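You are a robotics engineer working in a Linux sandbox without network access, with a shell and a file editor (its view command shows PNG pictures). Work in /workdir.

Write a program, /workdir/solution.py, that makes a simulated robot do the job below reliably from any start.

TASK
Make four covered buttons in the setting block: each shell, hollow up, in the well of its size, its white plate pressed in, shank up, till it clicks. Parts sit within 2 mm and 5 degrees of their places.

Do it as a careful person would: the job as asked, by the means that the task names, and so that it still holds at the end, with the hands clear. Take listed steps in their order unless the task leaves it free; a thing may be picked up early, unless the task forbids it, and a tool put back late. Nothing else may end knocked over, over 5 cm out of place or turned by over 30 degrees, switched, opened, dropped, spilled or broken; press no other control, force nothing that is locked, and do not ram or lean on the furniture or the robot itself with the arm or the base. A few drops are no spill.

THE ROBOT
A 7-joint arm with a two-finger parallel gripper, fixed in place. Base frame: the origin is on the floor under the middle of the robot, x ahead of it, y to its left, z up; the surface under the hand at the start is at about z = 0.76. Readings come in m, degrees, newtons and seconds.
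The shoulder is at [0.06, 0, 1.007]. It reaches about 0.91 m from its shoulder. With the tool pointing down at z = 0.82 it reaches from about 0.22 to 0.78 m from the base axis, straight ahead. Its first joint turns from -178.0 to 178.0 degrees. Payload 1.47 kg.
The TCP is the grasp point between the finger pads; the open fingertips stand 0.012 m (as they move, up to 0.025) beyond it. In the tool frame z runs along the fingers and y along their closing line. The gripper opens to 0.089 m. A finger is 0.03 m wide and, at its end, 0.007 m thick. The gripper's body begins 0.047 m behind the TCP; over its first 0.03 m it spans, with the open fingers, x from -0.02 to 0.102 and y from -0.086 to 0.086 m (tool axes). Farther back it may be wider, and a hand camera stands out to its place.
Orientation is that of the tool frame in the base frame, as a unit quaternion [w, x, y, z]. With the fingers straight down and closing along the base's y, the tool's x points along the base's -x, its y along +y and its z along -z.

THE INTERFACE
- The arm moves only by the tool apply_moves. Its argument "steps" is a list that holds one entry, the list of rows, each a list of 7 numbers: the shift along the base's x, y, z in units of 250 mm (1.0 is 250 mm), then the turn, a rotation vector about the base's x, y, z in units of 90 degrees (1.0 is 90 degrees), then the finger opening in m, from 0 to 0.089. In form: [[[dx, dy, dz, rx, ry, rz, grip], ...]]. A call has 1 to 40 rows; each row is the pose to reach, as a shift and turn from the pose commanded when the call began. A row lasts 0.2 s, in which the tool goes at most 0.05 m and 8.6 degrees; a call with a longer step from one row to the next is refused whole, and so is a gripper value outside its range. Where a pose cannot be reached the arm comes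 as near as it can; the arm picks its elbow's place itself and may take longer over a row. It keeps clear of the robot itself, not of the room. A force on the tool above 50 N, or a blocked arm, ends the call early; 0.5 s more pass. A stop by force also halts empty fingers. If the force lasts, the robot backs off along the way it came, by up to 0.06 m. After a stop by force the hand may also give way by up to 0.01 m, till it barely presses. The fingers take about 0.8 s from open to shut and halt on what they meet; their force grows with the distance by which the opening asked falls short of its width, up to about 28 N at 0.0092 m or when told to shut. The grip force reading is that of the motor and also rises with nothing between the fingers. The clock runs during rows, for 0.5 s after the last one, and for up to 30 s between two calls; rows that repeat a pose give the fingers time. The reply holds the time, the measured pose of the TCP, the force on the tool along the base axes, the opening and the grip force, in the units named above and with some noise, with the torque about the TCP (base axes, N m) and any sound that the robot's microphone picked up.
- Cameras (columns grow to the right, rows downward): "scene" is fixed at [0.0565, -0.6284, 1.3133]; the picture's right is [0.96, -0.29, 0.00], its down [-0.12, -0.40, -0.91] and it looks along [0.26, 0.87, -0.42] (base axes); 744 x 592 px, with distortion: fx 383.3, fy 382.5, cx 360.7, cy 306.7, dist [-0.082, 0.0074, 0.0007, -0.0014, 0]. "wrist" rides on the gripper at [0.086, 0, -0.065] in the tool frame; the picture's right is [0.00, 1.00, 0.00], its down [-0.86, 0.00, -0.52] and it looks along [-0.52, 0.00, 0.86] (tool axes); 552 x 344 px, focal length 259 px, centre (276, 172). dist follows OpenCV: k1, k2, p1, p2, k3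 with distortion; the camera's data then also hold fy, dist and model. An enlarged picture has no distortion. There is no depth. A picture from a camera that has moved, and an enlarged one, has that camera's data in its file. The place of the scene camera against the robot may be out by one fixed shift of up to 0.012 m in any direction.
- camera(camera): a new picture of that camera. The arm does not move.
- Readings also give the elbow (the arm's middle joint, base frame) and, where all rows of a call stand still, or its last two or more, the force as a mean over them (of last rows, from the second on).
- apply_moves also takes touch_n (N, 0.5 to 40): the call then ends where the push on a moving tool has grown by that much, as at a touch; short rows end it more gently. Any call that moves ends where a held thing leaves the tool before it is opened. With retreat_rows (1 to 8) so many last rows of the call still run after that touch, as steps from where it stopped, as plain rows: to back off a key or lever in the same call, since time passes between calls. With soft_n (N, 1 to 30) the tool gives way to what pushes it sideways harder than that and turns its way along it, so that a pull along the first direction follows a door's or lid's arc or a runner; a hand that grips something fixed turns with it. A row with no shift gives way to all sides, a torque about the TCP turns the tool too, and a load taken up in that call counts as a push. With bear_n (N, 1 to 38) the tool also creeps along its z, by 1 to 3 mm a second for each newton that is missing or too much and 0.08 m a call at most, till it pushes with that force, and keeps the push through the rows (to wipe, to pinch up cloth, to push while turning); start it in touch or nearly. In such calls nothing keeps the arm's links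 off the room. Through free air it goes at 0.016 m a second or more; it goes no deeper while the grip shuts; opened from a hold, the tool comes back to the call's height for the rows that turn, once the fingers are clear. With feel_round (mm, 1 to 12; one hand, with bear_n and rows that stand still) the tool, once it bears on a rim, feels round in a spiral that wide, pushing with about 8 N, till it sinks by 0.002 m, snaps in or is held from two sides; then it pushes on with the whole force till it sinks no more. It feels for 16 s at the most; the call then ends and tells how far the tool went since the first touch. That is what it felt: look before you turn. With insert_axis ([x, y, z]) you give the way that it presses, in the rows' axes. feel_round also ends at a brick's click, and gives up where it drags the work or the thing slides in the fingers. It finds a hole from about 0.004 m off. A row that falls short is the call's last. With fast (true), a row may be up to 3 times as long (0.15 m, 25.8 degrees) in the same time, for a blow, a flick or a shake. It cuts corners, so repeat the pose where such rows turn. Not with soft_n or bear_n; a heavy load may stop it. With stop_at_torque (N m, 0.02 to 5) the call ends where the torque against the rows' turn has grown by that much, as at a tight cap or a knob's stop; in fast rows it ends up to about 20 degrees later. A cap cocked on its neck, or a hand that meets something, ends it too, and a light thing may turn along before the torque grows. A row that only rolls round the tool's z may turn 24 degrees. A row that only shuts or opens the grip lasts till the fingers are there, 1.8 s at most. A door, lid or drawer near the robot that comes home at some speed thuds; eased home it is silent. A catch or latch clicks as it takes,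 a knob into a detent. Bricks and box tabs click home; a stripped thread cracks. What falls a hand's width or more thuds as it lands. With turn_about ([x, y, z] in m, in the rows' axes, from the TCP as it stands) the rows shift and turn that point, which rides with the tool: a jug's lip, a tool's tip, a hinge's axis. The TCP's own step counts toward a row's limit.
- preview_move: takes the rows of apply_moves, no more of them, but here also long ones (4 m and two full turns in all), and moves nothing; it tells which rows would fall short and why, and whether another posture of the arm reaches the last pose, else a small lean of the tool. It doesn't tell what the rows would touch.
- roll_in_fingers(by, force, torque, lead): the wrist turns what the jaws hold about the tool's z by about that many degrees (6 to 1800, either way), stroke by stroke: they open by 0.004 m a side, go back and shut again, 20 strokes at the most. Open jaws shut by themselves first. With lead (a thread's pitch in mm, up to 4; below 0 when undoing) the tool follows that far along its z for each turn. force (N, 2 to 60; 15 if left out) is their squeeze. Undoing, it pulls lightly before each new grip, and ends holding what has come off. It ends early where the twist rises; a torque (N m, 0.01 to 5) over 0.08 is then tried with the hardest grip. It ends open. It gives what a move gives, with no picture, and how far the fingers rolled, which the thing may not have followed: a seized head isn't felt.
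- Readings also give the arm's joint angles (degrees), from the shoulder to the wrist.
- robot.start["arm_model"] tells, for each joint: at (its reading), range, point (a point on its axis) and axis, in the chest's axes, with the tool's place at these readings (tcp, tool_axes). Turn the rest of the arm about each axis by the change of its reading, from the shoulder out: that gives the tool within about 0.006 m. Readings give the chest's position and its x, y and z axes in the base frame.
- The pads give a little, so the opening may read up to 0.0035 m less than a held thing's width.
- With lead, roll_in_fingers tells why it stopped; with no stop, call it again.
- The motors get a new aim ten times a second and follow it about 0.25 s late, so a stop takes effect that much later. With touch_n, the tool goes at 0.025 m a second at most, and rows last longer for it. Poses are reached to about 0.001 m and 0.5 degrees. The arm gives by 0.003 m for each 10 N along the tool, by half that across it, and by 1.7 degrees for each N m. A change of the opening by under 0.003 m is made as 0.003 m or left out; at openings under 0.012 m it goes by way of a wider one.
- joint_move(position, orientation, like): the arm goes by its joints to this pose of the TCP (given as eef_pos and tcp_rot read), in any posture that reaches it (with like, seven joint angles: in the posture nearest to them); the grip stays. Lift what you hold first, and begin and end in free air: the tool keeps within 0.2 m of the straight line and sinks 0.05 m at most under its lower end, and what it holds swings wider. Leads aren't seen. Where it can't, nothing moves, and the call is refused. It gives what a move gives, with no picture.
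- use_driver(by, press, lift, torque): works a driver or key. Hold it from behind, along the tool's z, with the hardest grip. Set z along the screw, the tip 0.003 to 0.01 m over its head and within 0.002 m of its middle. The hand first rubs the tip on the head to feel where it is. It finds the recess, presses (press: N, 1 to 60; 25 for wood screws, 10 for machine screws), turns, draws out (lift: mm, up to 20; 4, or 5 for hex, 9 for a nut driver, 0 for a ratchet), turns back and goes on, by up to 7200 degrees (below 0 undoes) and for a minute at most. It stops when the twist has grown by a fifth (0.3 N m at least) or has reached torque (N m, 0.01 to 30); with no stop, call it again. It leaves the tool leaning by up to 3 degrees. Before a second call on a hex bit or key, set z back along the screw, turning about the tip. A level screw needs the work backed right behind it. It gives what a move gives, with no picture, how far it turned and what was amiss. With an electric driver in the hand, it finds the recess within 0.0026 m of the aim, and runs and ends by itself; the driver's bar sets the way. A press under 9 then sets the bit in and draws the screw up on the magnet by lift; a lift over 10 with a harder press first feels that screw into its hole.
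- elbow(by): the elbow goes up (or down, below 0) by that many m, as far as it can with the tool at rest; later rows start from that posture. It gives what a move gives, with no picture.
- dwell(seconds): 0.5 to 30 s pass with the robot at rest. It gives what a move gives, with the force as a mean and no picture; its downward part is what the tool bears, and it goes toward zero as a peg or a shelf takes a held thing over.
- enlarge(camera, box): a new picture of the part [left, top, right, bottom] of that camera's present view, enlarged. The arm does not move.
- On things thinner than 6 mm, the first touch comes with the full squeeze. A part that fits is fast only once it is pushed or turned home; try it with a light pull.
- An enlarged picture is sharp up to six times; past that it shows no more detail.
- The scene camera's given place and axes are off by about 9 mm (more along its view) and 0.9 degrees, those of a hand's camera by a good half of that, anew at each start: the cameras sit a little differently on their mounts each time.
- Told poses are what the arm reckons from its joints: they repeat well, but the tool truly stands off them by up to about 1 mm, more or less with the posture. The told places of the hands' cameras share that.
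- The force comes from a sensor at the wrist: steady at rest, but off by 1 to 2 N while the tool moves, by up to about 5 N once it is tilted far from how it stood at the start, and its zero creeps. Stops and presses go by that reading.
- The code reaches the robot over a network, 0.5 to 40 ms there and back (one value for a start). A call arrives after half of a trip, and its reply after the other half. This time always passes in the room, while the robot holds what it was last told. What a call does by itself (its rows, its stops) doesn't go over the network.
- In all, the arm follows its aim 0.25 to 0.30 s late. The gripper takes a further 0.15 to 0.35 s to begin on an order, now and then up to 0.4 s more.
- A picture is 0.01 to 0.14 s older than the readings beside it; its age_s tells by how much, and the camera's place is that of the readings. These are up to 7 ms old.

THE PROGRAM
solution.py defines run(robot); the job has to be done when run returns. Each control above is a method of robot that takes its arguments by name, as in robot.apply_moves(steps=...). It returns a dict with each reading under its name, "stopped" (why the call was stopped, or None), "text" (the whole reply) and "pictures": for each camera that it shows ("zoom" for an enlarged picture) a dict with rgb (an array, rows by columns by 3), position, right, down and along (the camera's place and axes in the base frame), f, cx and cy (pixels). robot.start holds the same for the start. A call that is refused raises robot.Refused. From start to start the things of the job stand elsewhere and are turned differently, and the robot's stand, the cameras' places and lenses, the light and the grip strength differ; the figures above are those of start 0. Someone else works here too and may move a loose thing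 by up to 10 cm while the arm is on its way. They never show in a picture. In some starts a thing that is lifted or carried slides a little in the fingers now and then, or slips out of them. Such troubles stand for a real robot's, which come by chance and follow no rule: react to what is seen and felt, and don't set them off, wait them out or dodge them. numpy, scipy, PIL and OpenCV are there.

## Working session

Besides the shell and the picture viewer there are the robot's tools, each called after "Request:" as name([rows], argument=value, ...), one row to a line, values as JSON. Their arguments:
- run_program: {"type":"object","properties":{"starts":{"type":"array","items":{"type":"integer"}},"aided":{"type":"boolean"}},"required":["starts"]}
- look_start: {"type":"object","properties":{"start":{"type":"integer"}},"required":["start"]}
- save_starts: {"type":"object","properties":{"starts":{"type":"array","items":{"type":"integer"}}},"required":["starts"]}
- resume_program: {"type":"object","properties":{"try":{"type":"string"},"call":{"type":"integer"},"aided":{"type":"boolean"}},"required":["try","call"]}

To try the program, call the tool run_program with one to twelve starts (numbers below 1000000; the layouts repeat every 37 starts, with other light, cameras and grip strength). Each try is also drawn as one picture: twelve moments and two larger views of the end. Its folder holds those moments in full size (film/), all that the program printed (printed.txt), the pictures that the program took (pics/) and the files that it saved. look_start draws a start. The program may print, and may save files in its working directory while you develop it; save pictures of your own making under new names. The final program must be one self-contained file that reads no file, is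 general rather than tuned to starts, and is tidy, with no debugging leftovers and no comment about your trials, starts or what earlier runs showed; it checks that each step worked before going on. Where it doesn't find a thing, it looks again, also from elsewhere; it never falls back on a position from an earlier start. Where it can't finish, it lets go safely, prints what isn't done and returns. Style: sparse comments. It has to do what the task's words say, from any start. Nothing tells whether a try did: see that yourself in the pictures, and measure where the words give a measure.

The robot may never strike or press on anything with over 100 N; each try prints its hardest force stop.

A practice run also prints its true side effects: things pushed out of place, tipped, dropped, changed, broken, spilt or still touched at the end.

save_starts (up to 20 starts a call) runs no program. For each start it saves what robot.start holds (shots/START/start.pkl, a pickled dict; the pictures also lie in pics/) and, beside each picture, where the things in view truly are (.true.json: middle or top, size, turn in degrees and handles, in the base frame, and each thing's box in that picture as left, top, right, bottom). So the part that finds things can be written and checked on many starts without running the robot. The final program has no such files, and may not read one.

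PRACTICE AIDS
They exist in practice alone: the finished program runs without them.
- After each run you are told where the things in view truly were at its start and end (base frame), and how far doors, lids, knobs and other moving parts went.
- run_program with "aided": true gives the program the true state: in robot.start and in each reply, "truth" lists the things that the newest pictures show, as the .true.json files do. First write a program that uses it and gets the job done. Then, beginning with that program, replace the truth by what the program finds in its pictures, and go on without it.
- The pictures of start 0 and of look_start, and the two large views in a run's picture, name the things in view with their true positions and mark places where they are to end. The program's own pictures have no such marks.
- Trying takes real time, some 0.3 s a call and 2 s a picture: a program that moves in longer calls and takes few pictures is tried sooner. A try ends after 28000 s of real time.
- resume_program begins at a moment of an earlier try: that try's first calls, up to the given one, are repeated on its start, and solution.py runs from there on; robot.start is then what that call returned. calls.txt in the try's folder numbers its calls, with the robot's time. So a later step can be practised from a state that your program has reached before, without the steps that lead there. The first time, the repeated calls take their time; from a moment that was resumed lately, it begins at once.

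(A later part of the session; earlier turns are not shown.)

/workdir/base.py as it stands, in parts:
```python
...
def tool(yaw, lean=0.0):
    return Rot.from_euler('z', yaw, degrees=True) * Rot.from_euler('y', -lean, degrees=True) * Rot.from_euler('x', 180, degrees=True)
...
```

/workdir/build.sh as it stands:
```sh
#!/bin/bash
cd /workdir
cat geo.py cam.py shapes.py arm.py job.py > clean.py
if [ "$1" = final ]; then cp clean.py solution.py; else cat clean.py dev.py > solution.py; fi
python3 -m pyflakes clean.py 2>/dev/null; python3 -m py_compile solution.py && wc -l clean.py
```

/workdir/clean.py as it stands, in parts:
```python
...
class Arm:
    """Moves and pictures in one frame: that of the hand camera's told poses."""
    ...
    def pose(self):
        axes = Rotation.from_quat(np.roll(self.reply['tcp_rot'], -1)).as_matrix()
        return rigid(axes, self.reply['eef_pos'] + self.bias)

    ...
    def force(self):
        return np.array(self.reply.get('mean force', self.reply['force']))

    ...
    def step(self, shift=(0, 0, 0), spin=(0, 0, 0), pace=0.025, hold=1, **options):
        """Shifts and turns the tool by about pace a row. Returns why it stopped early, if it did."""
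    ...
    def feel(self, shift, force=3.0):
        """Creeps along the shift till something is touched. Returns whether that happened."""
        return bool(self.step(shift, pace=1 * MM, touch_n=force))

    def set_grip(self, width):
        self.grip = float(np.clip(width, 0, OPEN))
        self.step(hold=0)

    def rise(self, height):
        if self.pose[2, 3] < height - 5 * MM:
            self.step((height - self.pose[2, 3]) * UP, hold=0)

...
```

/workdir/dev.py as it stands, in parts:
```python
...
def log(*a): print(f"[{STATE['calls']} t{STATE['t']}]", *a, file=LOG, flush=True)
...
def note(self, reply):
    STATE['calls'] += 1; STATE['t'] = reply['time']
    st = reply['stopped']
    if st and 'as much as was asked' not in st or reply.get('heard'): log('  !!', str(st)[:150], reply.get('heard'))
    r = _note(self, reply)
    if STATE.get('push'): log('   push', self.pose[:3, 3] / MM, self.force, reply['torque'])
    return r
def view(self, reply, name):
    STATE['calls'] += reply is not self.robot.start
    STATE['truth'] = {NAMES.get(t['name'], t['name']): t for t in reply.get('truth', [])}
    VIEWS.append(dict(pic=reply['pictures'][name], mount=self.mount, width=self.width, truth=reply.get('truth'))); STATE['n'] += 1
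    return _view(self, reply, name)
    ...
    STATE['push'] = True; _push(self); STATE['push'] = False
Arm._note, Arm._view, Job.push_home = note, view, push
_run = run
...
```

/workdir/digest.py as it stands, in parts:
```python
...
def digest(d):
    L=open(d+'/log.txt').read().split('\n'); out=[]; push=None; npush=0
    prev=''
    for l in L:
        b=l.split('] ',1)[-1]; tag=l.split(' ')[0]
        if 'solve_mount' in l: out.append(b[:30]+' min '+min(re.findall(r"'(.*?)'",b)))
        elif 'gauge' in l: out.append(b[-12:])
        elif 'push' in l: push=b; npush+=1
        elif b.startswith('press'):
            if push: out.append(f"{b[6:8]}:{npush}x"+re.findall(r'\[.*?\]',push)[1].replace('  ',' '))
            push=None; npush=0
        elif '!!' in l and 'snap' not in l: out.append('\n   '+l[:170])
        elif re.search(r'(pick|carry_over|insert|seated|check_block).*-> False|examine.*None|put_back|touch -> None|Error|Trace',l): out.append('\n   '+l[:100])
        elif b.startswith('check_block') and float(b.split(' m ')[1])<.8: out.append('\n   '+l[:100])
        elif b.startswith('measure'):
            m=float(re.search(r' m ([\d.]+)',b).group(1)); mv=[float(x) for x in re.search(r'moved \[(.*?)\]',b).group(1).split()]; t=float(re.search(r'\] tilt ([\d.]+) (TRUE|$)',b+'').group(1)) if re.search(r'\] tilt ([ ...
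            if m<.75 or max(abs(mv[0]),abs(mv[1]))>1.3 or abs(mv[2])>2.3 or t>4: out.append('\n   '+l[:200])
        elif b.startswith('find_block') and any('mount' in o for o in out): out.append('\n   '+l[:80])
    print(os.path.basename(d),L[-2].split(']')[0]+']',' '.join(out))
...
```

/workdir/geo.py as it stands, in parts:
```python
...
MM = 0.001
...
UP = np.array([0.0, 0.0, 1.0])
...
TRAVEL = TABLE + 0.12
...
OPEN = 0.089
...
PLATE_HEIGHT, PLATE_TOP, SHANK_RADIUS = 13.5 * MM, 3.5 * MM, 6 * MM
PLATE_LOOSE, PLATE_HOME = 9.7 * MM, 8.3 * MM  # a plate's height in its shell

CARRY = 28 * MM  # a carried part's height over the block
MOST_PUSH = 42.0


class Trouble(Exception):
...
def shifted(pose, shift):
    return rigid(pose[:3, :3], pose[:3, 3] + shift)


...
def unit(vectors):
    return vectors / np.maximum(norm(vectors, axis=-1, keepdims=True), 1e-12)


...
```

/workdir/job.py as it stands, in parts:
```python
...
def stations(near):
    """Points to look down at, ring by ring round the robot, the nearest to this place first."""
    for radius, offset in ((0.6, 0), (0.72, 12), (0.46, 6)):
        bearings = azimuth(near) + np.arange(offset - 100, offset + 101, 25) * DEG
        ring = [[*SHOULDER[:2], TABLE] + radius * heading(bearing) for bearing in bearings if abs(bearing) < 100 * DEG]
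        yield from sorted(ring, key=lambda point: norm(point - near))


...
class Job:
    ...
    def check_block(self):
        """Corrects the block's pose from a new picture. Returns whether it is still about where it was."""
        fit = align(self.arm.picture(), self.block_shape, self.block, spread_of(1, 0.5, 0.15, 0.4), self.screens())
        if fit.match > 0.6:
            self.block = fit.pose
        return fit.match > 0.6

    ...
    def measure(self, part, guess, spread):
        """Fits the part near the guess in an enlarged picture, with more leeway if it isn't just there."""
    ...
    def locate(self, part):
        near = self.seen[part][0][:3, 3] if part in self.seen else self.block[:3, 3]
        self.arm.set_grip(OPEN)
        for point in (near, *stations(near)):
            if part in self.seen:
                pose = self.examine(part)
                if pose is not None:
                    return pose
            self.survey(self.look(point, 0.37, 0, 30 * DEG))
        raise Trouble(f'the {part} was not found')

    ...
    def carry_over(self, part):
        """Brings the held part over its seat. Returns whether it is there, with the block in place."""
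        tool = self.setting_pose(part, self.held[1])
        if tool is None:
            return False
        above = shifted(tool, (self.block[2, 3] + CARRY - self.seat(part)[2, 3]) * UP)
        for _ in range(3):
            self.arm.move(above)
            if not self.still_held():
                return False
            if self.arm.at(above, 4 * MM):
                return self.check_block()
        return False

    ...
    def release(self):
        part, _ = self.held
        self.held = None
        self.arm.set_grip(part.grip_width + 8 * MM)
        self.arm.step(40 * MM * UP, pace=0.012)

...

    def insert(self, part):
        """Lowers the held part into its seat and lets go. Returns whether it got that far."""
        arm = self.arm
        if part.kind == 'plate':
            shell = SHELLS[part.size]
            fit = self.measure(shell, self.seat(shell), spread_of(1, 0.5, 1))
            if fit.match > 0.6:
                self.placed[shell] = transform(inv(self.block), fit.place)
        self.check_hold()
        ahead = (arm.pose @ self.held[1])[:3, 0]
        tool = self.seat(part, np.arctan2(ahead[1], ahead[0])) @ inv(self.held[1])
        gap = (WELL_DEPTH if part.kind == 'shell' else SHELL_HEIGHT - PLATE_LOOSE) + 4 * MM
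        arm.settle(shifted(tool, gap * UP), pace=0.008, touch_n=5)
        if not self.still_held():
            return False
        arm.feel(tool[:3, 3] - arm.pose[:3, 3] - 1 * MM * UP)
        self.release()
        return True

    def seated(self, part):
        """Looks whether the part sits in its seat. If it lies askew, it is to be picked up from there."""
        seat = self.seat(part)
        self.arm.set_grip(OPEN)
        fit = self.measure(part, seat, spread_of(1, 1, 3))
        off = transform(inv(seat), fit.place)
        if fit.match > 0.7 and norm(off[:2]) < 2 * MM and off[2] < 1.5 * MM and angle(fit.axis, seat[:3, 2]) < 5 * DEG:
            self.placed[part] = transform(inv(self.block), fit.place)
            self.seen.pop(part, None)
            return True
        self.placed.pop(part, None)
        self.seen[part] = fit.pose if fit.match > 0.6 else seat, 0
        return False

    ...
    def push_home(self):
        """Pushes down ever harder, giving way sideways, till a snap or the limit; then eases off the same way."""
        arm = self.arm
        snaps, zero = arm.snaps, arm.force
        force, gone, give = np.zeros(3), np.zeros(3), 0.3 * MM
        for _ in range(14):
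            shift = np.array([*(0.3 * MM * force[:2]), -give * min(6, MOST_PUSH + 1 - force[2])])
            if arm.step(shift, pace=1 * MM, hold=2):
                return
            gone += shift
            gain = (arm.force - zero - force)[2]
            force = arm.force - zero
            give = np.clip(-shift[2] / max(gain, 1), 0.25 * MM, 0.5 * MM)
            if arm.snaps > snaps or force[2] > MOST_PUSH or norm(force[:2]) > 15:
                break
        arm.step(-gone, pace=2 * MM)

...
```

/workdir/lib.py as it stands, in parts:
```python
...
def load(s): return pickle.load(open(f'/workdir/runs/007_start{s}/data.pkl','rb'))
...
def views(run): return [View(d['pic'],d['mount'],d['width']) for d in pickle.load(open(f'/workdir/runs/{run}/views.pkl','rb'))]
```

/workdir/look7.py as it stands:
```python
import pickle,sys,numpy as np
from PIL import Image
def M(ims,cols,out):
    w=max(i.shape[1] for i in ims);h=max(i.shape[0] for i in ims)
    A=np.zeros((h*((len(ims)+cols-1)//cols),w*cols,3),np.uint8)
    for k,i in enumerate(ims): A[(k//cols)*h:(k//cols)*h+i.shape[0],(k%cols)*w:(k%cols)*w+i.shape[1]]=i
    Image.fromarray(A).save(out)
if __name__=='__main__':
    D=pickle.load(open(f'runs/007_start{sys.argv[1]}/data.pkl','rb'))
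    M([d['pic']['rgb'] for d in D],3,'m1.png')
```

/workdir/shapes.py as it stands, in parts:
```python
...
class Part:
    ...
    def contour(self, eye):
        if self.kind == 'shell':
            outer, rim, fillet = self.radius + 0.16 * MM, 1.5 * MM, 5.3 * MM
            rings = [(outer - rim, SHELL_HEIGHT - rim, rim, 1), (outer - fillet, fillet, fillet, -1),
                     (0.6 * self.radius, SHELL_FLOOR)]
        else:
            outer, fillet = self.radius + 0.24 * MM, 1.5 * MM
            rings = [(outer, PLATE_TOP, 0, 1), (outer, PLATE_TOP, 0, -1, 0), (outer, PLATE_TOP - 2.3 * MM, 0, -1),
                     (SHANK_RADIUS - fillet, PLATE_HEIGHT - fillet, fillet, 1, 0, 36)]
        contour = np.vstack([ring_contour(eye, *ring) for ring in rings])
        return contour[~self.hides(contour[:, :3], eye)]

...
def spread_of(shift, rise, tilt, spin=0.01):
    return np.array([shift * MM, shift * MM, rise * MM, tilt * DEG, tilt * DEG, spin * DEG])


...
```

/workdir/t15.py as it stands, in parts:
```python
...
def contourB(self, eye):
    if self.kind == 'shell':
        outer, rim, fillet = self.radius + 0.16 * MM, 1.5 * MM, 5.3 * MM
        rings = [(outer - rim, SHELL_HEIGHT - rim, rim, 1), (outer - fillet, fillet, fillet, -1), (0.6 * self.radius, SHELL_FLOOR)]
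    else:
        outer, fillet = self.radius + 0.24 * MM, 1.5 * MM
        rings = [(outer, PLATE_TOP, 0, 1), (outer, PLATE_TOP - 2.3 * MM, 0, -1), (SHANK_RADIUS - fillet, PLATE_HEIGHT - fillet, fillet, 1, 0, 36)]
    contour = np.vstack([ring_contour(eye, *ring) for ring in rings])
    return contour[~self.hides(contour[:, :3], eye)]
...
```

Request:
resume_program(try="010_start20", call=306, aided=true)

```text
start 20: the program ran to its end; ended at 403 s after 15 calls; force stops 0; side effects: none; picture: runs/011_start20/film.png
truly, at the start (base frame, m): setting block middle [0.404, 0.403, 0.771], turned 147.0 degrees; red button shell middle [0.278, 0.536, 0.766], turned 59.0 degrees; yellow button shell middle [0.376, 0.223, 0.766], turned 55.0 degrees; green button shell middle [0.244, 0.336, 0.766], turned 63.0 degrees; blue button shell middle [0.189, 0.443, 0.766], turned 4.0 degrees; tiny button plate middle [0.694, 0.064, 0.767], turned 147.0 degrees; small button plate middle [0.445, 0.148, 0.767], turned 42.0 degrees; medium button plate middle [0.615, 0.015, 0.767], turned 97.0 degrees; large button plate middle [0.577, 0.17, 0.767], turned -66.0 degrees
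truly, at the end (base frame, m): setting block middle [0.405, 0.404, 0.771], turned 148.0 degrees; red button shell middle [0.489, 0.348, 0.782], turned 29.0 degrees; yellow button shell middle [0.443, 0.376, 0.781], turned 107.0 degrees; green button shell middle [0.391, 0.41, 0.781], turned 97.0 degrees; blue button shell middle [0.331, 0.447, 0.781], turned -12.0 degrees; tiny button plate middle [0.694, 0.064, 0.767], turned 147.0 degrees; small button plate middle [0.443, 0.376, 0.79], turned 64.0 degrees; medium button plate middle [0.391, 0.41, 0.79], turned 139.0 degrees; large button plate middle [0.331, 0.447, 0.789], turned -25.0 degrees; french curve middle [0.568, 0.378, 0.761], turned -53.0 degrees; set square middle [0.423, 0.638, 0.761], turned -41.0 degrees
[0.4903, 0.3474, 0.8099] 0.0277 [-0.4, -0.1, -0.1] time: 394.1
eef_pos: [0.4903, 0.3474, 0.8099]
tcp_rot: [-0.006, 0.943, 0.334, 0.012]
force: [-0.4, -0.1, -0.1]
torque: [0.06, -0.01, 0.0]
width: 0.0277
grasp_force: 11.2
joint angles: [46.8, 26.5, -8.6, 109.6, 5.9, 42.8, -4.2]
elbow: [0.1869, 0.1241, 1.2458]
joints allow a turn about the tool's z of
at stop [([0.49, 0.347, 0.785], [0.778, 0.792], 2)]
[0.4901, 0.348, 0.8097] [-0.66, -1.94, 1.81] [-0.01, -0.04, -0.02] 0.0277
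0 [([0.489, 0.348, 0.784], [0.777, 0.791], 2)]
[0.4898, 0.3481, 0.8094] [-0.6, -1.02, 1.91] [0.09, -0.04, 0.01] 0.0277
1 [([0.489, 0.348, 0.784], [0.777, 0.791], 2)]
[0.4899, 0.3482, 0.8093] [-3.11, -2.42, 4.89] [0.07, 0.01, 0.02] 0.0277
2 [([0.489, 0.348, 0.784], [0.777, 0.791], 2)]
[0.4895, 0.3482, 0.8087] [-2.03, -1.77, 4.93] [0.06, 0.02, 0.01] 0.0277
3 [([0.489, 0.348, 0.783], [0.776, 0.791], 4)]
[0.4894, 0.3483, 0.8075] [-3.68, -2.64, 5.84] [-0.04, 0.01, 0.0] 0.0277
4 [([0.489, 0.348, 0.782], [0.773, 0.791], 9)]
[0.4893, 0.3482, 0.8075] [-0.01, 0.0, -0.21] [0.02, -0.04, -0.01] 0.0361
open [([0.489, 0.348, 0.782], [0.775, 0.789], 2)]
[0.49, 0.3475, 0.8353] [0.2, -0.2, -0.8]
up [([0.489, 0.348, 0.782], [0.775, 0.789], 2)]
```

```bash
cd /workdir && cat > t18.py <<'E'
import re,glob,numpy as np,sys
from lib import views
np.set_printoptions(precision=1,suppress=True)
R=[]
for d in sorted(glob.glob('runs/009*')+glob.glob('runs/010*')):
    L=open(d+'/log.txt').read().split('\n'); V=views(d[5:])
    P=lambda l:(lambda m:(np.array(m[1].split(),float),int(m[2]),np.array(m[3].split(),float),np.array(m[4].split(),float),int(m[5])))(re.search(r'Fit\(\[(.*?)\].*view(\d+) moved \[(.*?)\].*TRUE \[(.*?)\].*tilt (\d+)$',l))
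    for k,l in enumerate(L):
        if ' insert S' in l:
            h=P(L[k-2]); s=P(L[k+1])
            # final true place of that shell: last view that shows it
            import pickle
            D=pickle.load(open(d+'/views.pkl','rb')); col={'0':'red','1':'yellow','2':'green','3':'blue'}[l.split()[3][1]]
            fin=[t['centre'] for v in D for t in (v['truth'] or []) if t['name'].startswith(col)][-1]
            a=V[h[1]].tool[:3,0].copy(); a[2]=0; a/=np.linalg.norm(a); b=np.array([-a[1],a[0],0]); A=np.array([a,b])
            seat=s[0]-s[2]
            eh=A@(h[3]-h[0]); es=A@(np.array(fin)*1e3-seat)
            R.append([*eh,*es,*(eh-es),*(A@s[2]),*h[2]]); print(d[5:],l.split()[3],'held err',eh,'seat err',es,'aim',eh-es,'seen',A@s[2],'hold moved',h[2],'t',s[4])
R=np.array(R); np.set_printoptions(precision=2); print(R.mean(0)); print(R.std(0))
E
python3 t18.py
```

```text
009_start7 S3 held err [0.4 1. ] seat err [-0.4  1.7] aim [ 0.9 -0.7] seen [0.  0.1] hold moved [-0.4 -0.2 -0.2] t 0
009_start7 S2 held err [0.1 0.9] seat err [-0.9  0.4] aim [1.1 0.5] seen [-0.2 -0.1] hold moved [-0.3  0.2 -0.4] t 0
009_start7 S1 held err [-0.1  1.1] seat err [-1.1  0.9] aim [1.1 0.2] seen [-0.   0.2] hold moved [-0.2  0.1 -0.8] t 0
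009_start7 S0 held err [-0.1  0.5] seat err [1.7 0.4] aim [-1.8  0.1] seen [0.1 0.6] hold moved [-0.6 -0.1 -0.9] t 0
010_start0 S3 held err [0.6 1. ] seat err [0.4 2.5] aim [ 0.2 -1.5] seen [-0.2  0. ] hold moved [-0.1 -0.1 -0.1] t 1
010_start0 S2 held err [0.2 0.8] seat err [0.8 2.1] aim [-0.6 -1.3] seen [-0.3 -0.1] hold moved [-0.2 -0.   0. ] t 1
010_start0 S1 held err [1.  0.7] seat err [0.5 1. ] aim [ 0.5 -0.4] seen [-0.   0.4] hold moved [-0.5 -0.1  0.2] t 1
010_start0 S0 held err [0.9 0.9] seat err [-0.3  0.7] aim [1.1 0.2] seen [-0.3  0.3] hold moved [-0.5 -0.1 -0.2] t 1
010_start10 S3 held err [-0.6  1. ] seat err [-0.9  1.3] aim [ 0.3 -0.3] seen [-0.6 -0.2] hold moved [-0.2 -0.1 -0.1] t 0
010_start10 S2 held err [-0.4  0.4] seat err [-2.1  0.3] aim [1.7 0.1] seen [-1.   0.1] hold moved [ 0.2 -0.1 -0.1] t 0
010_start10 S1 held err [-0.2  1.1] seat err [-0.5  1.2] aim [ 0.3 -0.2] seen [-0.5  0.5] hold moved [-0.3 -0.2 -0.3] t 0
010_start10 S0 held err [-0.   0.3] seat err [-1.  -0.5] aim [0.9 0.8] seen [-0.   0.6] hold moved [-0.2 -0.4 -0.8] t 0
010_start13 S3 held err [-0.3  0.5] seat err [0.2 0.8] aim [-0.6 -0.3] seen [ 0.1 -0.3] hold moved [-0.6  0.1  0.9] t 4
010_start13 S2 held err [-0.5  0.8] seat err [-0.5  1.5] aim [ 0.  -0.7] seen [-0.6  0.5] hold moved [-0.2  0.  -0. ] t 0
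010_start13 S1 held err [-0.2  1.3] seat err [-0.   0.2] aim [-0.2  1.1] seen [-0.5  0. ] hold moved [-0.  -0.2  0.2] t 0
010_start13 S0 held err [-0.5  1. ] seat err [0.1 0.4] aim [-0.6  0.6] seen [0.1 0. ] hold moved [ 0.2 -0.4 -0.1] t 0
010_start14 S3 held err [ 0.7 -0.4] seat err [0.2 0.2] aim [ 0.6 -0.6] seen [-0.1  0.3] hold moved [-0.2  0.1 -0.4] t 1
010_start14 S2 held err [ 0.7 -0.5] seat err [ 0.6 -0. ] aim [ 0.1 -0.4] seen [-0.6  0.4] hold moved [ 0.1 -0.2  0.7] t 1
010_start14 S1 held err [ 1.1 -0.9] seat err [0.6 0.4] aim [ 0.5 -1.3] seen [-0.7  0.2] hold moved [ 0.2 -0.1 -1. ] t 1
010_start14 S0 held err [ 1.4 -0.4] seat err [ 1.3 -0.7] aim [0.1 0.3] seen [0.2 0.4] hold moved [-0.4  0.1  0.1] t 1
010_start20 S3 held err [ 1.2 -0.4] seat err [-0.1  0.2] aim [ 1.3 -0.5] seen [-0.4  0.1] hold moved [ 0.1 -0.1  0.1] t 2
010_start20 S2 held err [ 1.2 -0.1] seat err [0.9 0.7] aim [ 0.3 -0.7] seen [-0.3 -0.2] hold moved [ 0.6  1.1 -0.2] t 2
010_start20 S1 held err [0.6 0.2] seat err [ 0.5 -0.1] aim [0.1 0.3] seen [-0.4 -0.2] hold moved [ 1.3  1.1 -0.1] t 1
010_start20 S0 held err [ 1.3 -0.5] seat err [ 1.1 -0.6] aim [0.2 0.1] seen [-0.6 -0.3] hold moved [-0.3  0.5 -0. ] t 8
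010_start5 S3 held err [-0.4 -0.7] seat err [ 0.3 -1. ] aim [-0.6  0.4] seen [0.3 0.6] hold moved [-0.4 -0.2 -0.1] t 0
010_start5 S2 held err [ 0.7 -0.8] seat err [-0.2 -0.1] aim [ 1.  -0.7] seen [-0.1  0.3] hold moved [-0.2 -0.2  0.1] t 0
010_start5 S1 held err [-0.  -1.1] seat err [-1.1 -1.4] aim [1.1 0.3] seen [-0.7 -0.3] hold moved [-0.6 -0.1  0.4] t 5
010_start5 S0 held err [ 0.6 -0.3] seat err [ 0.  -0.8] aim [0.6 0.4] seen [-0.3  0.1] hold moved [-0.   0.1  0.1] t 8
[ 0.35  0.26 -0.    0.41  0.35 -0.16 -0.26  0.15 -0.14  0.01 -0.11]
[0.61 0.71 0.82 0.91 0.73 0.64 0.31 0.29 0.39 0.34 0.42]
```

```bash
cd /workdir && python3 - <<'E'
import re
def sub(f,a,b):
    s=open(f).read(); assert s.count(a)==1,(f,a,s.count(a)); open(f,'w').write(s.replace(a,b))
sub('shapes.py',"""            rings = [(outer, PLATE_TOP, 0, 1), (outer, PLATE_TOP, 0, -1, 0), (outer, PLATE_TOP - 2.3 * MM, 0, -1),
""","""            rings = [(outer, PLATE_TOP, 0, 1), (outer, PLATE_TOP - 2.3 * MM, 0, -1),
""")
sub('geo.py',"PLATE_LOOSE, PLATE_HOME = 9.7 * MM, 8.3 * MM  # a plate's height in its shell","PLATE_LOOSE = 9.7 * MM  # a plate's height in its shell before it is pressed")
sub('geo.py',"MOST_PUSH = 42.0\n","MOST_PUSH = 42.0\nGIVE = 0.3 * MM  # how far the arm yields for each newton\n")
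sub('job.py',"""        above = shifted(tool, (self.block[2, 3] + CARRY - self.seat(part)[2, 3]) * UP)
""","""        back = 10 * MM * unit(tool[:3, 0] * [-1, -1, 0])  # so that the camera sees the seat past the part
        above = shifted(tool, back + (self.block[2, 3] + CARRY - self.seat(part)[2, 3]) * UP)
""")
sub('job.py',"""            if fit.match > 0.6:
                self.placed[shell] =""","""            if fit.match > 0.75 and fit.share > 0.25:
                self.placed[shell] =""")
sub('job.py',"""        arm.feel(tool[:3, 3] - arm.pose[:3, 3] - 1 * MM * UP)
        self.release()
        return True
""","""        if arm.feel(tool[:3, 3] - arm.pose[:3, 3] - 1 * MM * UP):
            self.ease_in(tool[2, 3] + 0.7 * MM)
        self.release()
        return True
""")
sub('job.py',"""    def insert(self, part):
""","""    def ease_in(self, level):
        \"\"\"Bears lightly on the edge that the held part has met, and gives way sideways so that it slides off.\"\"\"
        arm, zero = self.arm, self.arm.force
        for _ in range(5):
            if arm.pose[2, 3] < level or arm.step(GIVE * (arm.force - zero - 4 * UP), pace=1 * MM, hold=2):
                break

    def insert(self, part):
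""")
sub('job.py',"""        force, gone, give = np.zeros(3), np.zeros(3), 0.3 * MM
""","""        force, gone, give = np.zeros(3), np.zeros(3), GIVE
""")
sub('job.py',"shift = np.array([*(0.3 * MM * force[:2])","shift = np.array([*(GIVE * force[:2])")
sub('job.py',"fit = self.measure(part, seat, spread_of(1, 1, 3))","fit = self.measure(part, seat, spread_of(1, 1.5, 5))")
sub('job.py',"""        self.arm.set_grip(OPEN)
        for point in (near, *stations(near)):""","""        self.arm.rise(TRAVEL)
        self.arm.set_grip(OPEN)
        for point in (near, *stations(near)):""")
sub('dev.py',"Arm._note, Arm._view, Job.push_home = note, view, push","""_ease = Job.ease_in
def ease(self, level):
    z = self.arm.pose[2, 3]; STATE['push'] = 'ease'; _ease(self, level); STATE['push'] = False
    log('ease_in %.1f -> %.1f' % ((z - level) / MM + .7, (self.arm.pose[2, 3] - level) / MM + .7))
Arm._note, Arm._view, Job.push_home, Job.ease_in = note, view, push, ease""")
sub('dev.py',"if STATE.get('push'): log('   push',","if STATE.get('push'): log('   ease' if STATE['push'] == 'ease' else '   push',")
sub('digest.py',"elif 'push' in l: push=b; npush+=1","""elif b.startswith('ease_in'): out.append('e'+b.split()[1]+'>'+b.split()[3])
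        elif 'push' in l:
            npush+=1; fz=lambda x: float(re.findall(r'\\[(.*?)\\]',x)[1].split()[2])
            if push is None or fz(b)>fz(push): push=b""")
E
./build.sh
```

```text
1025 clean.py
```

Request:
run_program(starts=[1,2,3,4,6,8,9,11], aided=true)

```text
start 1: the program ran to its end; ended at 515 s after 393 calls; force stops 0; side effects: none; picture: runs/012_start1/film.png
truly, at the start (base frame, m): setting block middle [0.406, 0.399, 0.77], turned 26.0 degrees; red button shell middle [0.119, 0.57, 0.766], turned 157.0 degrees; yellow button shell middle [0.343, 0.526, 0.766], turned -53.0 degrees; green button shell middle [0.285, 0.601, 0.766], turned -151.0 degrees; blue button shell middle [0.149, 0.665, 0.766], turned -65.0 degrees; tiny button plate middle [0.47, 0.299, 0.767], turned 65.0 degrees; small button plate middle [0.229, 0.562, 0.767], turned -11.0 degrees; medium button plate middle [0.559, 0.243, 0.767], turned -34.0 degrees; large button plate middle [0.674, 0.211, 0.767], turned 39.0 degrees; french curve middle [0.518, 0.546, 0.761], turned -49.0 degrees
truly, at the end (base frame, m): setting block middle [0.406, 0.399, 0.77], turned 26.0 degrees; red button shell middle [0.314, 0.356, 0.78], turned 127.0 degrees; yellow button shell middle [0.362, 0.38, 0.78], turned -62.0 degrees; green button shell middle [0.418, 0.407, 0.78], turned -173.0 degrees; blue button shell middle [0.481, 0.438, 0.78], turned -99.0 degrees; tiny button plate middle [0.314, 0.356, 0.788], turned 83.0 degrees; small button plate middle [0.362, 0.38, 0.788], turned -30.0 degrees; medium button plate middle [0.418, 0.407, 0.788], turned -11.0 degrees; large button plate middle [0.481, 0.438, 0.788], turned 64.0 degrees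; french curve middle [0.518, 0.546, 0.761], turned -49.0 degrees
4 of 4 buttons are made.

start 2: the program ran to its end; ended at 629 s after 474 calls; force stops 0; side effects: none; picture: runs/012_start2/film.png
truly, at the start (base frame, m): setting block middle [0.468, 0.484, 0.771], turned 177.0 degrees; red button shell middle [0.395, 0.279, 0.766], turned 66.0 degrees; yellow button shell middle [0.339, 0.368, 0.766], turned -176.0 degrees; green button shell middle [0.28, 0.571, 0.766], turned -4.0 degrees; blue button shell middle [0.192, 0.48, 0.766], turned 82.0 degrees; tiny button plate middle [0.53, 0.32, 0.767], turned -107.0 degrees; small button plate middle [0.439, 0.229, 0.767], turned 104.0 degrees; medium button plate middle [0.735, 0.152, 0.767], turned -74.0 degrees; large button plate middle [0.592, 0.106, 0.767], turned -78.0 degrees; french curve middle [0.579, 0.452, 0.761], turned -46.0 degrees
truly, at the end (base frame, m): setting block middle [0.468, 0.485, 0.771], turned 177.0 degrees; red button shell middle [0.568, 0.477, 0.783], turned 69.0 degrees; yellow button shell middle [0.515, 0.48, 0.782], turned 176.0 degrees; green button shell middle [0.452, 0.484, 0.781], turned -21.0 degrees; blue button shell middle [0.383, 0.487, 0.78], turned 65.0 degrees; tiny button plate middle [0.568, 0.477, 0.791], turned -98.0 degrees; small button plate middle [0.514, 0.48, 0.791], turned 120.0 degrees; medium button plate middle [0.452, 0.484, 0.79], turned -37.0 degrees; large button plate middle [0.383, 0.487, 0.789], turned -32.0 degrees; french curve middle [0.579, 0.452, 0.761], turned -46.0 degrees; set square middle [0.388, 0.673, 0.761], turned -41.0 degrees; measurement slip middle [0.48, 0.842, 0.76], its own corners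 [[0.48, 0.751, 0.76], [0.566, 0.811, 0.76], [0.481, 0.932, 0.76], [0.395, 0.872, 0.76]], 100% lying open
Not done: the plate of the 36 mm button clicked but is not seen in its place.
3 of 4 buttons are made.

start 3: the program ran to its end; ended at 561 s after 433 calls; force stops 0; side effects: none; picture: runs/012_start3/film.png
truly, at the start (base frame, m): setting block middle [0.554, 0.445, 0.77], turned -59.0 degrees; red button shell middle [0.524, 0.272, 0.766], turned 50.0 degrees; yellow button shell middle [0.3, 0.503, 0.766], turned -14.0 degrees; green button shell middle [0.339, 0.565, 0.766], turned 95.0 degrees; blue button shell middle [0.353, 0.409, 0.766], turned -84.0 degrees; tiny button plate middle [0.477, 0.294, 0.767], turned 46.0 degrees; small button plate middle [0.438, 0.344, 0.767], turned 96.0 degrees; medium button plate middle [0.704, 0.149, 0.767], turned -133.0 degrees; large button plate middle [0.822, 0.108, 0.767], turned 39.0 degrees
truly, at the end (base frame, m): setting block middle [0.555, 0.445, 0.77], turned -59.0 degrees; red button shell middle [0.504, 0.533, 0.78], turned 68.0 degrees; yellow button shell middle [0.532, 0.486, 0.78], turned -33.0 degrees; green button shell middle [0.563, 0.434, 0.78], turned 74.0 degrees; blue button shell middle [0.601, 0.373, 0.78], turned -104.0 degrees; tiny button plate middle [0.504, 0.533, 0.788], turned 61.0 degrees; small button plate middle [0.532, 0.486, 0.788], turned 97.0 degrees; medium button plate middle [0.563, 0.434, 0.788], turned -105.0 degrees; large button plate middle [0.601, 0.373, 0.788], turned 65.0 degrees; set square middle [0.529, 0.673, 0.761], turned -41.0 degrees; french curve middle [0.695, 0.441, 0.761], turned -49.0 degrees
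Not done: the plate of the 36 mm button clicked but is not seen in its place.
3 of 4 buttons are made.

start 4: the program ran to its end; ended at 464 s after 362 calls; force stops 0; side effects: none; picture: runs/012_start4/film.png
truly, at the start (base frame, m): setting block middle [0.497, 0.358, 0.77], turned 175.0 degrees; red button shell middle [0.265, 0.443, 0.766], turned 82.0 degrees; yellow button shell middle [0.425, 0.532, 0.766], turned 172.0 degrees; green button shell middle [0.357, 0.631, 0.766], turned 140.0 degrees; blue button shell middle [0.347, 0.491, 0.766], turned -167.0 degrees; tiny button plate middle [0.706, 0.224, 0.767], turned 78.0 degrees; small button plate middle [0.77, 0.268, 0.767], turned 117.0 degrees; medium button plate middle [0.605, 0.225, 0.767], turned 3.0 degrees; large button plate middle [0.764, 0.098, 0.767], turned -25.0 degrees
truly, at the end (base frame, m): setting block middle [0.497, 0.358, 0.77], turned 175.0 degrees; red button shell middle [0.598, 0.348, 0.78], turned 48.0 degrees; yellow button shell middle [0.543, 0.352, 0.78], turned 154.0 degrees; green button shell middle [0.482, 0.358, 0.78], turned 115.0 degrees; blue button shell middle [0.412, 0.363, 0.78], turned 180.0 degrees; tiny button plate middle [0.598, 0.348, 0.788], turned 92.0 degrees; small button plate middle [0.543, 0.352, 0.788], turned 133.0 degrees; medium button plate middle [0.482, 0.358, 0.788], turned 21.0 degrees; large button plate middle [0.412, 0.363, 0.788], turned 14.0 degrees; french curve middle [0.66, 0.476, 0.761], turned -49.0 degrees; set square middle [0.494, 0.709, 0.761], turned -41.0 degrees
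Not done: the plate of the 36 mm button clicked but is not seen in its place.
3 of 4 buttons are made.

start 6: the program ran to its end; ended at 556 s after 443 calls; force stops 0; side effects: none; picture: runs/012_start6/film.png
truly, at the start (base frame, m): setting block middle [0.539, 0.441, 0.771], turned 169.0 degrees; red button shell middle [0.275, 0.444, 0.766], turned 63.0 degrees; yellow button shell middle [0.378, 0.621, 0.766], turned -2.0 degrees; green button shell middle [0.168, 0.564, 0.766], turned 28.0 degrees; blue button shell middle [0.324, 0.523, 0.766], turned 44.0 degrees; tiny button plate middle [0.455, 0.332, 0.767], turned 136.0 degrees; small button plate middle [0.493, 0.188, 0.767], turned 31.0 degrees; medium button plate middle [0.549, 0.115, 0.767], turned 131.0 degrees; large button plate middle [0.41, 0.285, 0.767], turned -120.0 degrees; set square middle [0.458, 0.673, 0.761], turned -41.0 degrees
truly, at the end (base frame, m): setting block middle [0.54, 0.441, 0.771], turned 169.0 degrees; red button shell middle [0.639, 0.42, 0.783], turned 82.0 degrees; yellow button shell middle [0.585, 0.43, 0.782], turned -26.0 degrees; green button shell middle [0.524, 0.442, 0.781], turned -7.0 degrees; blue button shell middle [0.455, 0.456, 0.78], turned 31.0 degrees; tiny button plate middle [0.639, 0.42, 0.792], turned 133.0 degrees; small button plate middle [0.585, 0.43, 0.791], turned 45.0 degrees; medium button plate middle [0.524, 0.442, 0.79], turned 155.0 degrees; large button plate middle [0.455, 0.456, 0.789], turned -111.0 degrees; french curve middle [0.624, 0.441, 0.761], turned -49.0 degrees; set square middle [0.458, 0.673, 0.761], turned -41.0 degrees
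Not done: the plate of the 36 mm button clicked but is not seen in its place.
Not done: the plate of the 28 mm button did not click.
2 of 4 buttons are made.

start 8: the program ran to its end; ended at 512 s after 387 calls; force stops 0; side effects: none; picture: runs/012_start8/film.png
truly, at the start (base frame, m): setting block middle [0.531, 0.351, 0.77], turned 125.0 degrees; red button shell middle [0.407, 0.321, 0.766], turned 87.0 degrees; yellow button shell middle [0.339, 0.594, 0.766], turned 82.0 degrees; green button shell middle [0.344, 0.47, 0.766], turned -177.0 degrees; blue button shell middle [0.266, 0.531, 0.766], turned 69.0 degrees; small button plate middle [0.673, 0.093, 0.767], turned -23.0 degrees; medium button plate middle [0.734, 0.164, 0.767], turned 29.0 degrees; large button plate middle [0.707, 0.26, 0.767], turned -148.0 degrees; french curve middle [0.695, 0.44, 0.761], turned -49.0 degrees
truly, at the end (base frame, m): setting block middle [0.531, 0.351, 0.77], turned 125.0 degrees; red button shell middle [0.589, 0.267, 0.78], turned 65.0 degrees; yellow button shell middle [0.557, 0.311, 0.78], turned 48.0 degrees; green button shell middle [0.521, 0.362, 0.78], turned 160.0 degrees; blue button shell middle [0.481, 0.419, 0.78], turned 44.0 degrees; tiny button plate middle [0.589, 0.267, 0.788], turned -55.0 degrees; small button plate middle [0.557, 0.311, 0.788], turned 1.0 degrees; medium button plate middle [0.521, 0.362, 0.788], turned 53.0 degrees; large button plate middle [0.481, 0.419, 0.788], turned -125.0 degrees; french curve middle [0.695, 0.44, 0.761], turned -49.0 degrees
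Not done: the plate of the 36 mm button clicked but is not seen in its place.
3 of 4 buttons are made.

start 9: the program ran to its end; ended at 478 s after 356 calls; force stops 0; side effects: none; picture: runs/012_start9/film.png
truly, at the start (base frame, m): setting block middle [0.532, 0.263, 0.77], turned -45.0 degrees; red button shell middle [0.387, 0.197, 0.766], turned -20.0 degrees; yellow button shell middle [0.508, 0.405, 0.766], turned -100.0 degrees; green button shell middle [0.271, 0.463, 0.766], turned 68.0 degrees; blue button shell middle [0.342, 0.285, 0.766], turned -109.0 degrees; tiny button plate middle [0.704, -0.02, 0.767], turned 50.0 degrees; small button plate middle [0.637, 0.018, 0.767], turned -119.0 degrees; medium button plate middle [0.701, 0.105, 0.767], turned -140.0 degrees; large button plate middle [0.815, -0.015, 0.767], turned -122.0 degrees
truly, at the end (base frame, m): setting block middle [0.532, 0.263, 0.77], turned -45.0 degrees; red button shell middle [0.462, 0.336, 0.78], turned 33.0 degrees; yellow button shell middle [0.5, 0.298, 0.78], turned -108.0 degrees; green button shell middle [0.544, 0.254, 0.78], turned 29.0 degrees; blue button shell middle [0.593, 0.204, 0.78], turned -133.0 degrees; tiny button plate middle [0.462, 0.336, 0.788], turned 90.0 degrees; small button plate middle [0.5, 0.298, 0.788], turned -98.0 degrees; medium button plate middle [0.544, 0.254, 0.788], turned -117.0 degrees; large button plate middle [0.593, 0.204, 0.788], turned -100.0 degrees; french curve middle [0.66, 0.335, 0.761], turned -49.0 degrees; set square middle [0.494, 0.567, 0.761], turned -41.0 degrees
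4 of 4 buttons are made.

start 11: the program ran to its end; ended at 471 s after 364 calls; force stops 0; side effects: none; picture: runs/012_start11/film.png
truly, at the start (base frame, m): setting block middle [0.481, 0.321, 0.771], turned 43.0 degrees; red button shell middle [0.218, 0.465, 0.766], turned 98.0 degrees; yellow button shell middle [0.329, 0.493, 0.766], turned -175.0 degrees; green button shell middle [0.401, 0.396, 0.766], turned -171.0 degrees; blue button shell middle [0.522, 0.183, 0.766], turned -172.0 degrees; tiny button plate middle [0.612, 0.244, 0.767], turned -11.0 degrees; small button plate middle [0.676, 0.191, 0.767], turned 114.0 degrees; medium button plate middle [0.575, 0.07, 0.767], turned -56.0 degrees; large button plate middle [0.599, 0.138, 0.767], turned -49.0 degrees
truly, at the end (base frame, m): setting block middle [0.481, 0.321, 0.771], turned 43.0 degrees; red button shell middle [0.407, 0.252, 0.78], turned 64.0 degrees; yellow button shell middle [0.446, 0.29, 0.781], turned 162.0 degrees; green button shell middle [0.49, 0.332, 0.782], turned 177.0 degrees; blue button shell middle [0.542, 0.38, 0.782], turned -155.0 degrees; tiny button plate middle [0.407, 0.252, 0.789], turned 1.0 degrees; small button plate middle [0.446, 0.29, 0.789], turned 134.0 degrees; medium button plate middle [0.49, 0.332, 0.79], turned -26.0 degrees; large button plate middle [0.542, 0.38, 0.791], turned -25.0 degrees; french curve middle [0.646, 0.373, 0.761], turned -43.0 degrees; set square middle [0.494, 0.638, 0.761], turned -41.0 degrees
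Not done: the plate of the 36 mm button clicked but is not seen in its place.
3 of 4 buttons are made.
```

```bash
cd /workdir && python3 digest.py 012 | cut -c1-230
```

```text
012_start1 [391 t512.4] solve_mount 6 misfit 0.29 ['0. min 0.94  extra -0.09 e0.7>0.7 P3:8x[-3.12 -3.36 23.98] e-0.4>-0.4 P2:8x[-3.18 -3.74 26.87] e3.8>3.0 
   [263 t350.2] measure P1 -> Fit([361.72 379.28 784.  ] tilt 3.7 m 0.47 s 1.00) view53 moved [-0.3  -0.74  1.44] tilt 3.7 TRUE [363. 380. 790.] foot 783 tilt 0 
   [263 t350.2] seated P1 -> False w 88.4 g 0.0 j [59, 11, -8, 124, 2, 45, -1] e-0.4>-0.4 P1:7x[-3.2 -4.97 25.85] 
   [311 t411.2] measure P1 -> Fit([361.18 379.98 781.67] tilt 5.0 m 1.00 s 0.82) view62 moved [-0.62 -0.34 -0.87] tilt 4.9 TRUE [362. 380. 788.] foot 782 tilt 0 e3.1>2.7 P0:6x[-3.49 -3.59 22.81]
012_start11 [362 t469.3] solve_mount 6 misfit 0.26 ['0. min 0.93 e extra 0.32 e3.7>1.2 P3:6x[-3.31 -2.4 17.31] e1.0>0.9 e-0.9>-0.9 
   [188 t246.0] measure P2 -> Fit([490.38 331.68 784.23] tilt 0.1 m 1.00 s 0.57) view39 moved [ 1.45 -0.45 -0.56] tilt 0.7 TRUE [491. 332. 791.] foot 784 tilt 1 P2:6x[-4.51 -3.  18.93] e3.7>1.4 e-0.7>-0.7 P1:5x[-3.93 -2.12 16.55] 
   [282 t368.2] measure P1 -> Fit([444.51 289.   783.46] tilt 7.7 m 0.80 s 0.56) view56 moved [ 0.28  0.13 -0.41] tilt 7.1 TRUE [446. 290. 789.] foot 782 tilt 1 
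   [282 t368.2] seated P1 -> False w 88.8 g 0.0 j [35, 11, 2, 123, 0, 46, 0] e3.8>1.6 
   [315 t409.9] measure S0 -> Fit([405.62 252.43 773.46] tilt 5.1 m 0.99 s 0.74) view62 moved [-0.42 -0.06  0.31] tilt 4.4 TRUE [407. 253. 781.] foot 772 tilt 7 
   [336 t434.4] measure S0 -> Fit([405.87 252.28 773.7 ] tilt 5.8 m 1.00 s 0.76) view67 moved [-0.17  0.12  0.3 ] tilt 5.1 TRUE [407. 253. 781.] foot 772 tilt 7 P0:6x[-4.36 -2.6 22.94]
012_start2 [472 t626.7] solve_mount 6 misfit 0.31 ['0. min 0.96 e extra 0.13 e0.7>0.6 e-0.5>-0.5 P3:8x[-3.52 -4.29 25.78] e1.0>0.9 
   [162 t211.5] measure P2 -> Fit([329.49 358.38 759.11] tilt 1.1 m 0.10 s 1.00) view35 moved [ 3.36  2.37 -1.52] tilt 2.2 TRUE [735. 152. 767.] foot 760 tilt 0 
   [162 t211.5] examine P2 -> None w 88.8 g 0.0 j [57, -4, -4, 144, 0, 28, 0] P2:9x[-3.65 -3.62 27.31] e3.8>1.4 P1:9x[-3.59 -2.55 25.04] 
   [299 t393.8] measure P1 -> Fit([513.32 478.56 784.84] tilt 5.9 m 0.88 s 0.89) view62 moved [-0.14  0.47  0.23] tilt 5.2 TRUE [514. 480. 791.] foot 784 tilt 1 
   [299 t393.8] seated P1 -> False w 88.8 g 0.0 j [46, 44, 1, 71, -1, 65, 0] 
   [318 t417.3] check_block -> False [467.1  483.95 781.35]^0.7 m 0.57 
   [318 t417.3] carry_over S0 -> False w 28.0 g 8.4 j [42, 52, 2, 61, -3, 66, 1] 
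   [323 t428.2] put_back -> None w 36.4 g 0.1 j [37, 6, 3, 135, 0, 40, 0] 
   [330 t433.7] find_block -> None [466.92 484.48 781.92]^0.6 
   [348 t458.4] check_block -> False [466.92 484.48 781.92]^0.6 m 0.58 
   [348 t458.4] carry_over S0 -> False w 28.0 g 8.3 j [42, 52, 1, 61, -2, 66, 1] 
   [353 t469.9] put_back -> None w 35.6 g 0.1 j [38, 6, 2, 135, 0, 40, 0] 
   [360 t477.2] find_block -> None [466.73 484.24 781.92]^0.6 
   [378 t502.8] check_block -> False [466.73 484.24 781.92]^0.6 m 0.59 
   [378 t502.8] carry_over S0 -> False w 28.0 g 8.5 j [42, 52, 2, 60, -3, 68, 1] 
   [383 t514.0] put_back -> None w 35.6 g 0.1 j [37, 6, 3, 134, -1, 40, 1] 
   [390 t520.4] find_block -> None [466.9  484.33 781.94]^0.6 
   [409 t544.3] check_block -> True [466.57 484.4  781.73]^0.6 m 0.66 e0.5>0.5 P0:10x[-3.52 -2.65 26.74]
012_start3 [431 t559.0] solve_mount 6 misfit 0.59 ['0. min 0.85  extra -0.01 
   [57 t80.3] check_block -> True [554.9  444.59 780.  ]^0.1 m 0.70 e1.5>1.4 
   [114 t147.7] check_block -> True [555.06 444.74 779.71]^0.2 m 0.75 P3:10x[-3.71 -2.17 29.1 ] 
   [150 t200.4] check_block -> True [554.65 444.63 780.11]^0.3 m 0.61 e3.5>0.9 
   [185 t246.0] check_block -> True [554.94 444.69 780.09]^0.4 m 0.79 
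   [199 t259.9] check_block -> True [554.76 444.68 780.08]^0.5 m 0.77 P2:7x[-3.4 -4.41 18.69] 
   [230 t303.6] check_block -> True [554.97 444.89 779.88]^0.6 m 0.68 e0.9>0.9 e-0.2>-0.2 
   [270 t355.7] measure P1 -> Fit([532.33 484.39 784.38] tilt 3.8 m 0.46 s 1.00) view55 moved [ 0.17 -1.4   1.54] tilt 3.8 TRUE [532. 487. 790.] foot 783 tilt 0 
   [270 t355.7] seated P1 -> False w 88.4 g 0.1 j [45, 47, 2, 66, -2, 66, 2] 
   [298 t387.1] measure P1 -> Fit([532.66 485.25 783.26] tilt 9.0 m 0.43 s 0.83) view62 moved [ 0.03 -0.51  0.53] tilt 8.4 TRUE [532. 487. 790.] foot 783 tilt 0 
   [298 t387.1] seated P1 -> False w 88.8 g 0.2 j [45, 47, 1, 68, -1, 64, 1] P1:9x[-3.72 -3.29 24.97] 
   [347 t449.7] measure P1 -> Fit([532.92 486.42 783.65] tilt 6.4 m 0.93 s 1.00) view71 moved [0.58 0.82 1.  ] tilt 5.7 TRUE [532. 486. 788.] foot 782 tilt 0 
   [347 t449.7] seated P1 -> False w 88.8 g 0.1 j [45, 49, 1, 63, -1, 68, 0] 
   [368 t475.1] check_block -> True [554.75 444.64 780.01]^0.9 m 0.75 e0.9>0.8 
   [380 t491.0] measure S0 -> Fit([503.96 531.23 772.83] tilt 3.5 m 0.85 s 0.77) view77 moved [ 0.03 -0.71 -0.17] tilt 4.4 TRUE [504. 532. 780.] foot 773 tilt 0 P0:10x[-2.99 -4.29 27.34]
012_start4 [360 t461.6] solve_mount 6 misfit 0.17 ['0. min 0.91 e extra 0.61 e3.0>0.8 
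   [82 t104.0] measure P3 -> Fit([764.72  98.55 758.79] tilt 5.3 m 1.00 s 1.00) view18 moved [-0.25  0.03 -1.76] tilt 4.5 TRUE [764.  98. 767.] foot 760 tilt 0 
   [88 t112.0] measure P3 -> Fit([764.22  98.54 758.68] tilt 1.0 m 1.00 s 0.89) view19 moved [-0.48 -0.01 -0.15] tilt 4.3 TRUE [764.  98. 767.] foot 760 tilt 0 P3:5x[-2.47 -2.69 15.44] e0.9>0.8 e-0.5>-0.5 P2:6x[-1.79 -2.99 18.16] 
   [280 t361.5] measure P1 -> Fit([543.07 352.66 783.02] tilt 9.8 m 0.62 s 0.93) view55 moved [-0.25 -0.68  0.83] tilt 9.9 TRUE [543. 352. 788.] foot 782 tilt 0 
   [280 t361.5] seated P1 -> False w 88.7 g 0.1 j [35, 31, 2, 93, 0, 56, 1] 
   [300 t386.2] check_block -> True [496.65 358.43 779.43]^0.1 m 0.79 e2.9>0.7 P0:6x[-3.06 -1.65 16.46]
012_start6 [441 t552.0] solve_mount 6 misfit 0.50 ['0. min 0.95  extra -0.22 e1.1>1.1 e-0.1>-0.1 P3:8x[-2.56 -3.75 25.66] e1.0>1.0 P2:8x[-2.52 -2.21 23.13] e3.0>0.8 
   [263 t346.6] measure P1 -> Fit([584.16 428.53 787.09] tilt 1.2 m 0.43 s 1.00) view55 moved [-0.63 -0.34  1.55] tilt 0.7 TRUE [586. 430. 792.] foot 785 tilt 1 
   [263 t346.6] seated P1 -> False w 89.0 g 0.0 j [37, 47, 5, 67, -5, 66, 3] P1:6x[-2.81 -2.35 15.33] 
   [308 t403.4] measure P1 -> Fit([584.34 428.48 784.3 ] tilt 6.0 m 1.00 s 0.38) view64 moved [-0.44  0.2  -0.88] tilt 5.7 TRUE [585. 430. 791.] foot 783 tilt 1 
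   [308 t403.4] seated P1 -> False w 89.0 g 0.1 j [38, 49, 2, 63, -2, 68, 0] 
   [321 t415.6] measure S0 -> Fit([275.04 442.69 761.  ] tilt 1.1 m 0.08 s 1.00) view67 moved [ 0.31 -0.28  0.03] tilt 0.3 TRUE [308. 407. 767.] foot 760 tilt 1 
   [321 t415.6] pick S0 -> False w 39.7 g 0.0 j [58, 10, 6, 132, -2, 28, 2] e1.7>1.7 
   [395 t504.5] check_block -> False [538.6  439.64 781.93]^0.6 m 0.00 
   [402 t511.0] find_block -> None [539.26 440.01 782.52]^0.4 
   [402 t511.0] touch -> None  
   [408 t517.7] check_block -> False [539.26 440.01 782.52]^0.4 m 0.00 
   [415 t524.1] find_block -> None [539.41 439.95 782.28]^0.4 
   [415 t524.1] touch -> None  
   [421 t530.6] check_block -> False [539.41 439.95 782.28]^0.4 m 0.00 
   [428 t537.1] find_block -> None [539.48 440.09 782.68]^0.4 
   [428 t537.1] touch -> None  
   [434 t543.9] check_block -> False [539.48 440.09 782.68]^0.4 m 0.00 
   [441 t552.0] find_block -> None [539.38 439.85 782.45]^0.5 
   [441 t552.0] touch -> None 
012_start8 [385 t510.1] solve_mount 6 misfit 0.34 ['0. min 0.93  extra -0.09 e3.5>1.5 P3:5x[-2.8 -3.78 14.35] e1.6>1.5 P2:8x[-4.08 -4.07 25.41] e0.7>0.7 P1:6x[-3.32 -1.95 16.82] 
   [281 t378.3] measure P1 -> Fit([555.93 310.46 781.56] tilt 5.8 m 1.00 s 0.14) view55 moved [-0.3   0.05 -1.21] tilt 6.0 TRUE [557. 311. 788.] foot 782 tilt 0 
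   [281 t378.3] seated P1 -> False w 88.4 g 0.1 j [31, 29, 1, 97, -1, 54, 1] e3.5>1.0 e-0.7>-0.7 
   [340 t453.1] measure P0 -> Fit([587.43 266.54 782.04] tilt 6.1 m 1.00 s 0.69) view68 moved [ 0.07  0.15 -0.54] tilt 6.3 TRUE [589. 267. 790.] foot 783 tilt 0 
   [340 t453.1] seated P0 -> False w 88.8 g 0.0 j [20, 22, 8, 112, -5, 33, 4] 
   [346 t457.0] measure P0 -> Fit([587.99 266.91 782.03] tilt 1.0 m 1.00 s 0.62) view70 moved [ 0.55  0.36 -0.07] tilt 5.1 TRUE [589. 267. 790.] foot 783 tilt 0 e-0.7>-0.7 P0:6x[-2.94 -1.88 16.98]
012_start9 [354 t476.2] solve_mount 6 misfit 0.53 ['0. min 0.95  extra -0.32 e2.3>2.2 P3:6x[-4.82 -1.21 18.77] e3.5>2.1 P2:6x[-4.08 -2.42 18.59] e3.5>1.9 e-0.2>-0.2 P1:6x[-4.14 -3.01 19.51] 
   [276 t372.2] measure P1 -> Fit([499.06 298.   781.66] tilt 4.4 m 1.00 s 0.82) view55 moved [-0.6  -0.11 -0.84] tilt 4.8 TRUE [500. 298. 788.] foot 782 tilt 0 e3.4>3.4 e0.2>0.2 
   [336 t450.0] measure P0 -> Fit([461.83 335.84 782.21] tilt 4.3 m 1.00 s 0.44) view68 moved [ 0.13  0.11 -0.51] tilt 4.6 TRUE [462. 336. 790.] foot 783 tilt 0 P0:7x[-3.89 -3.05 23.68]
```

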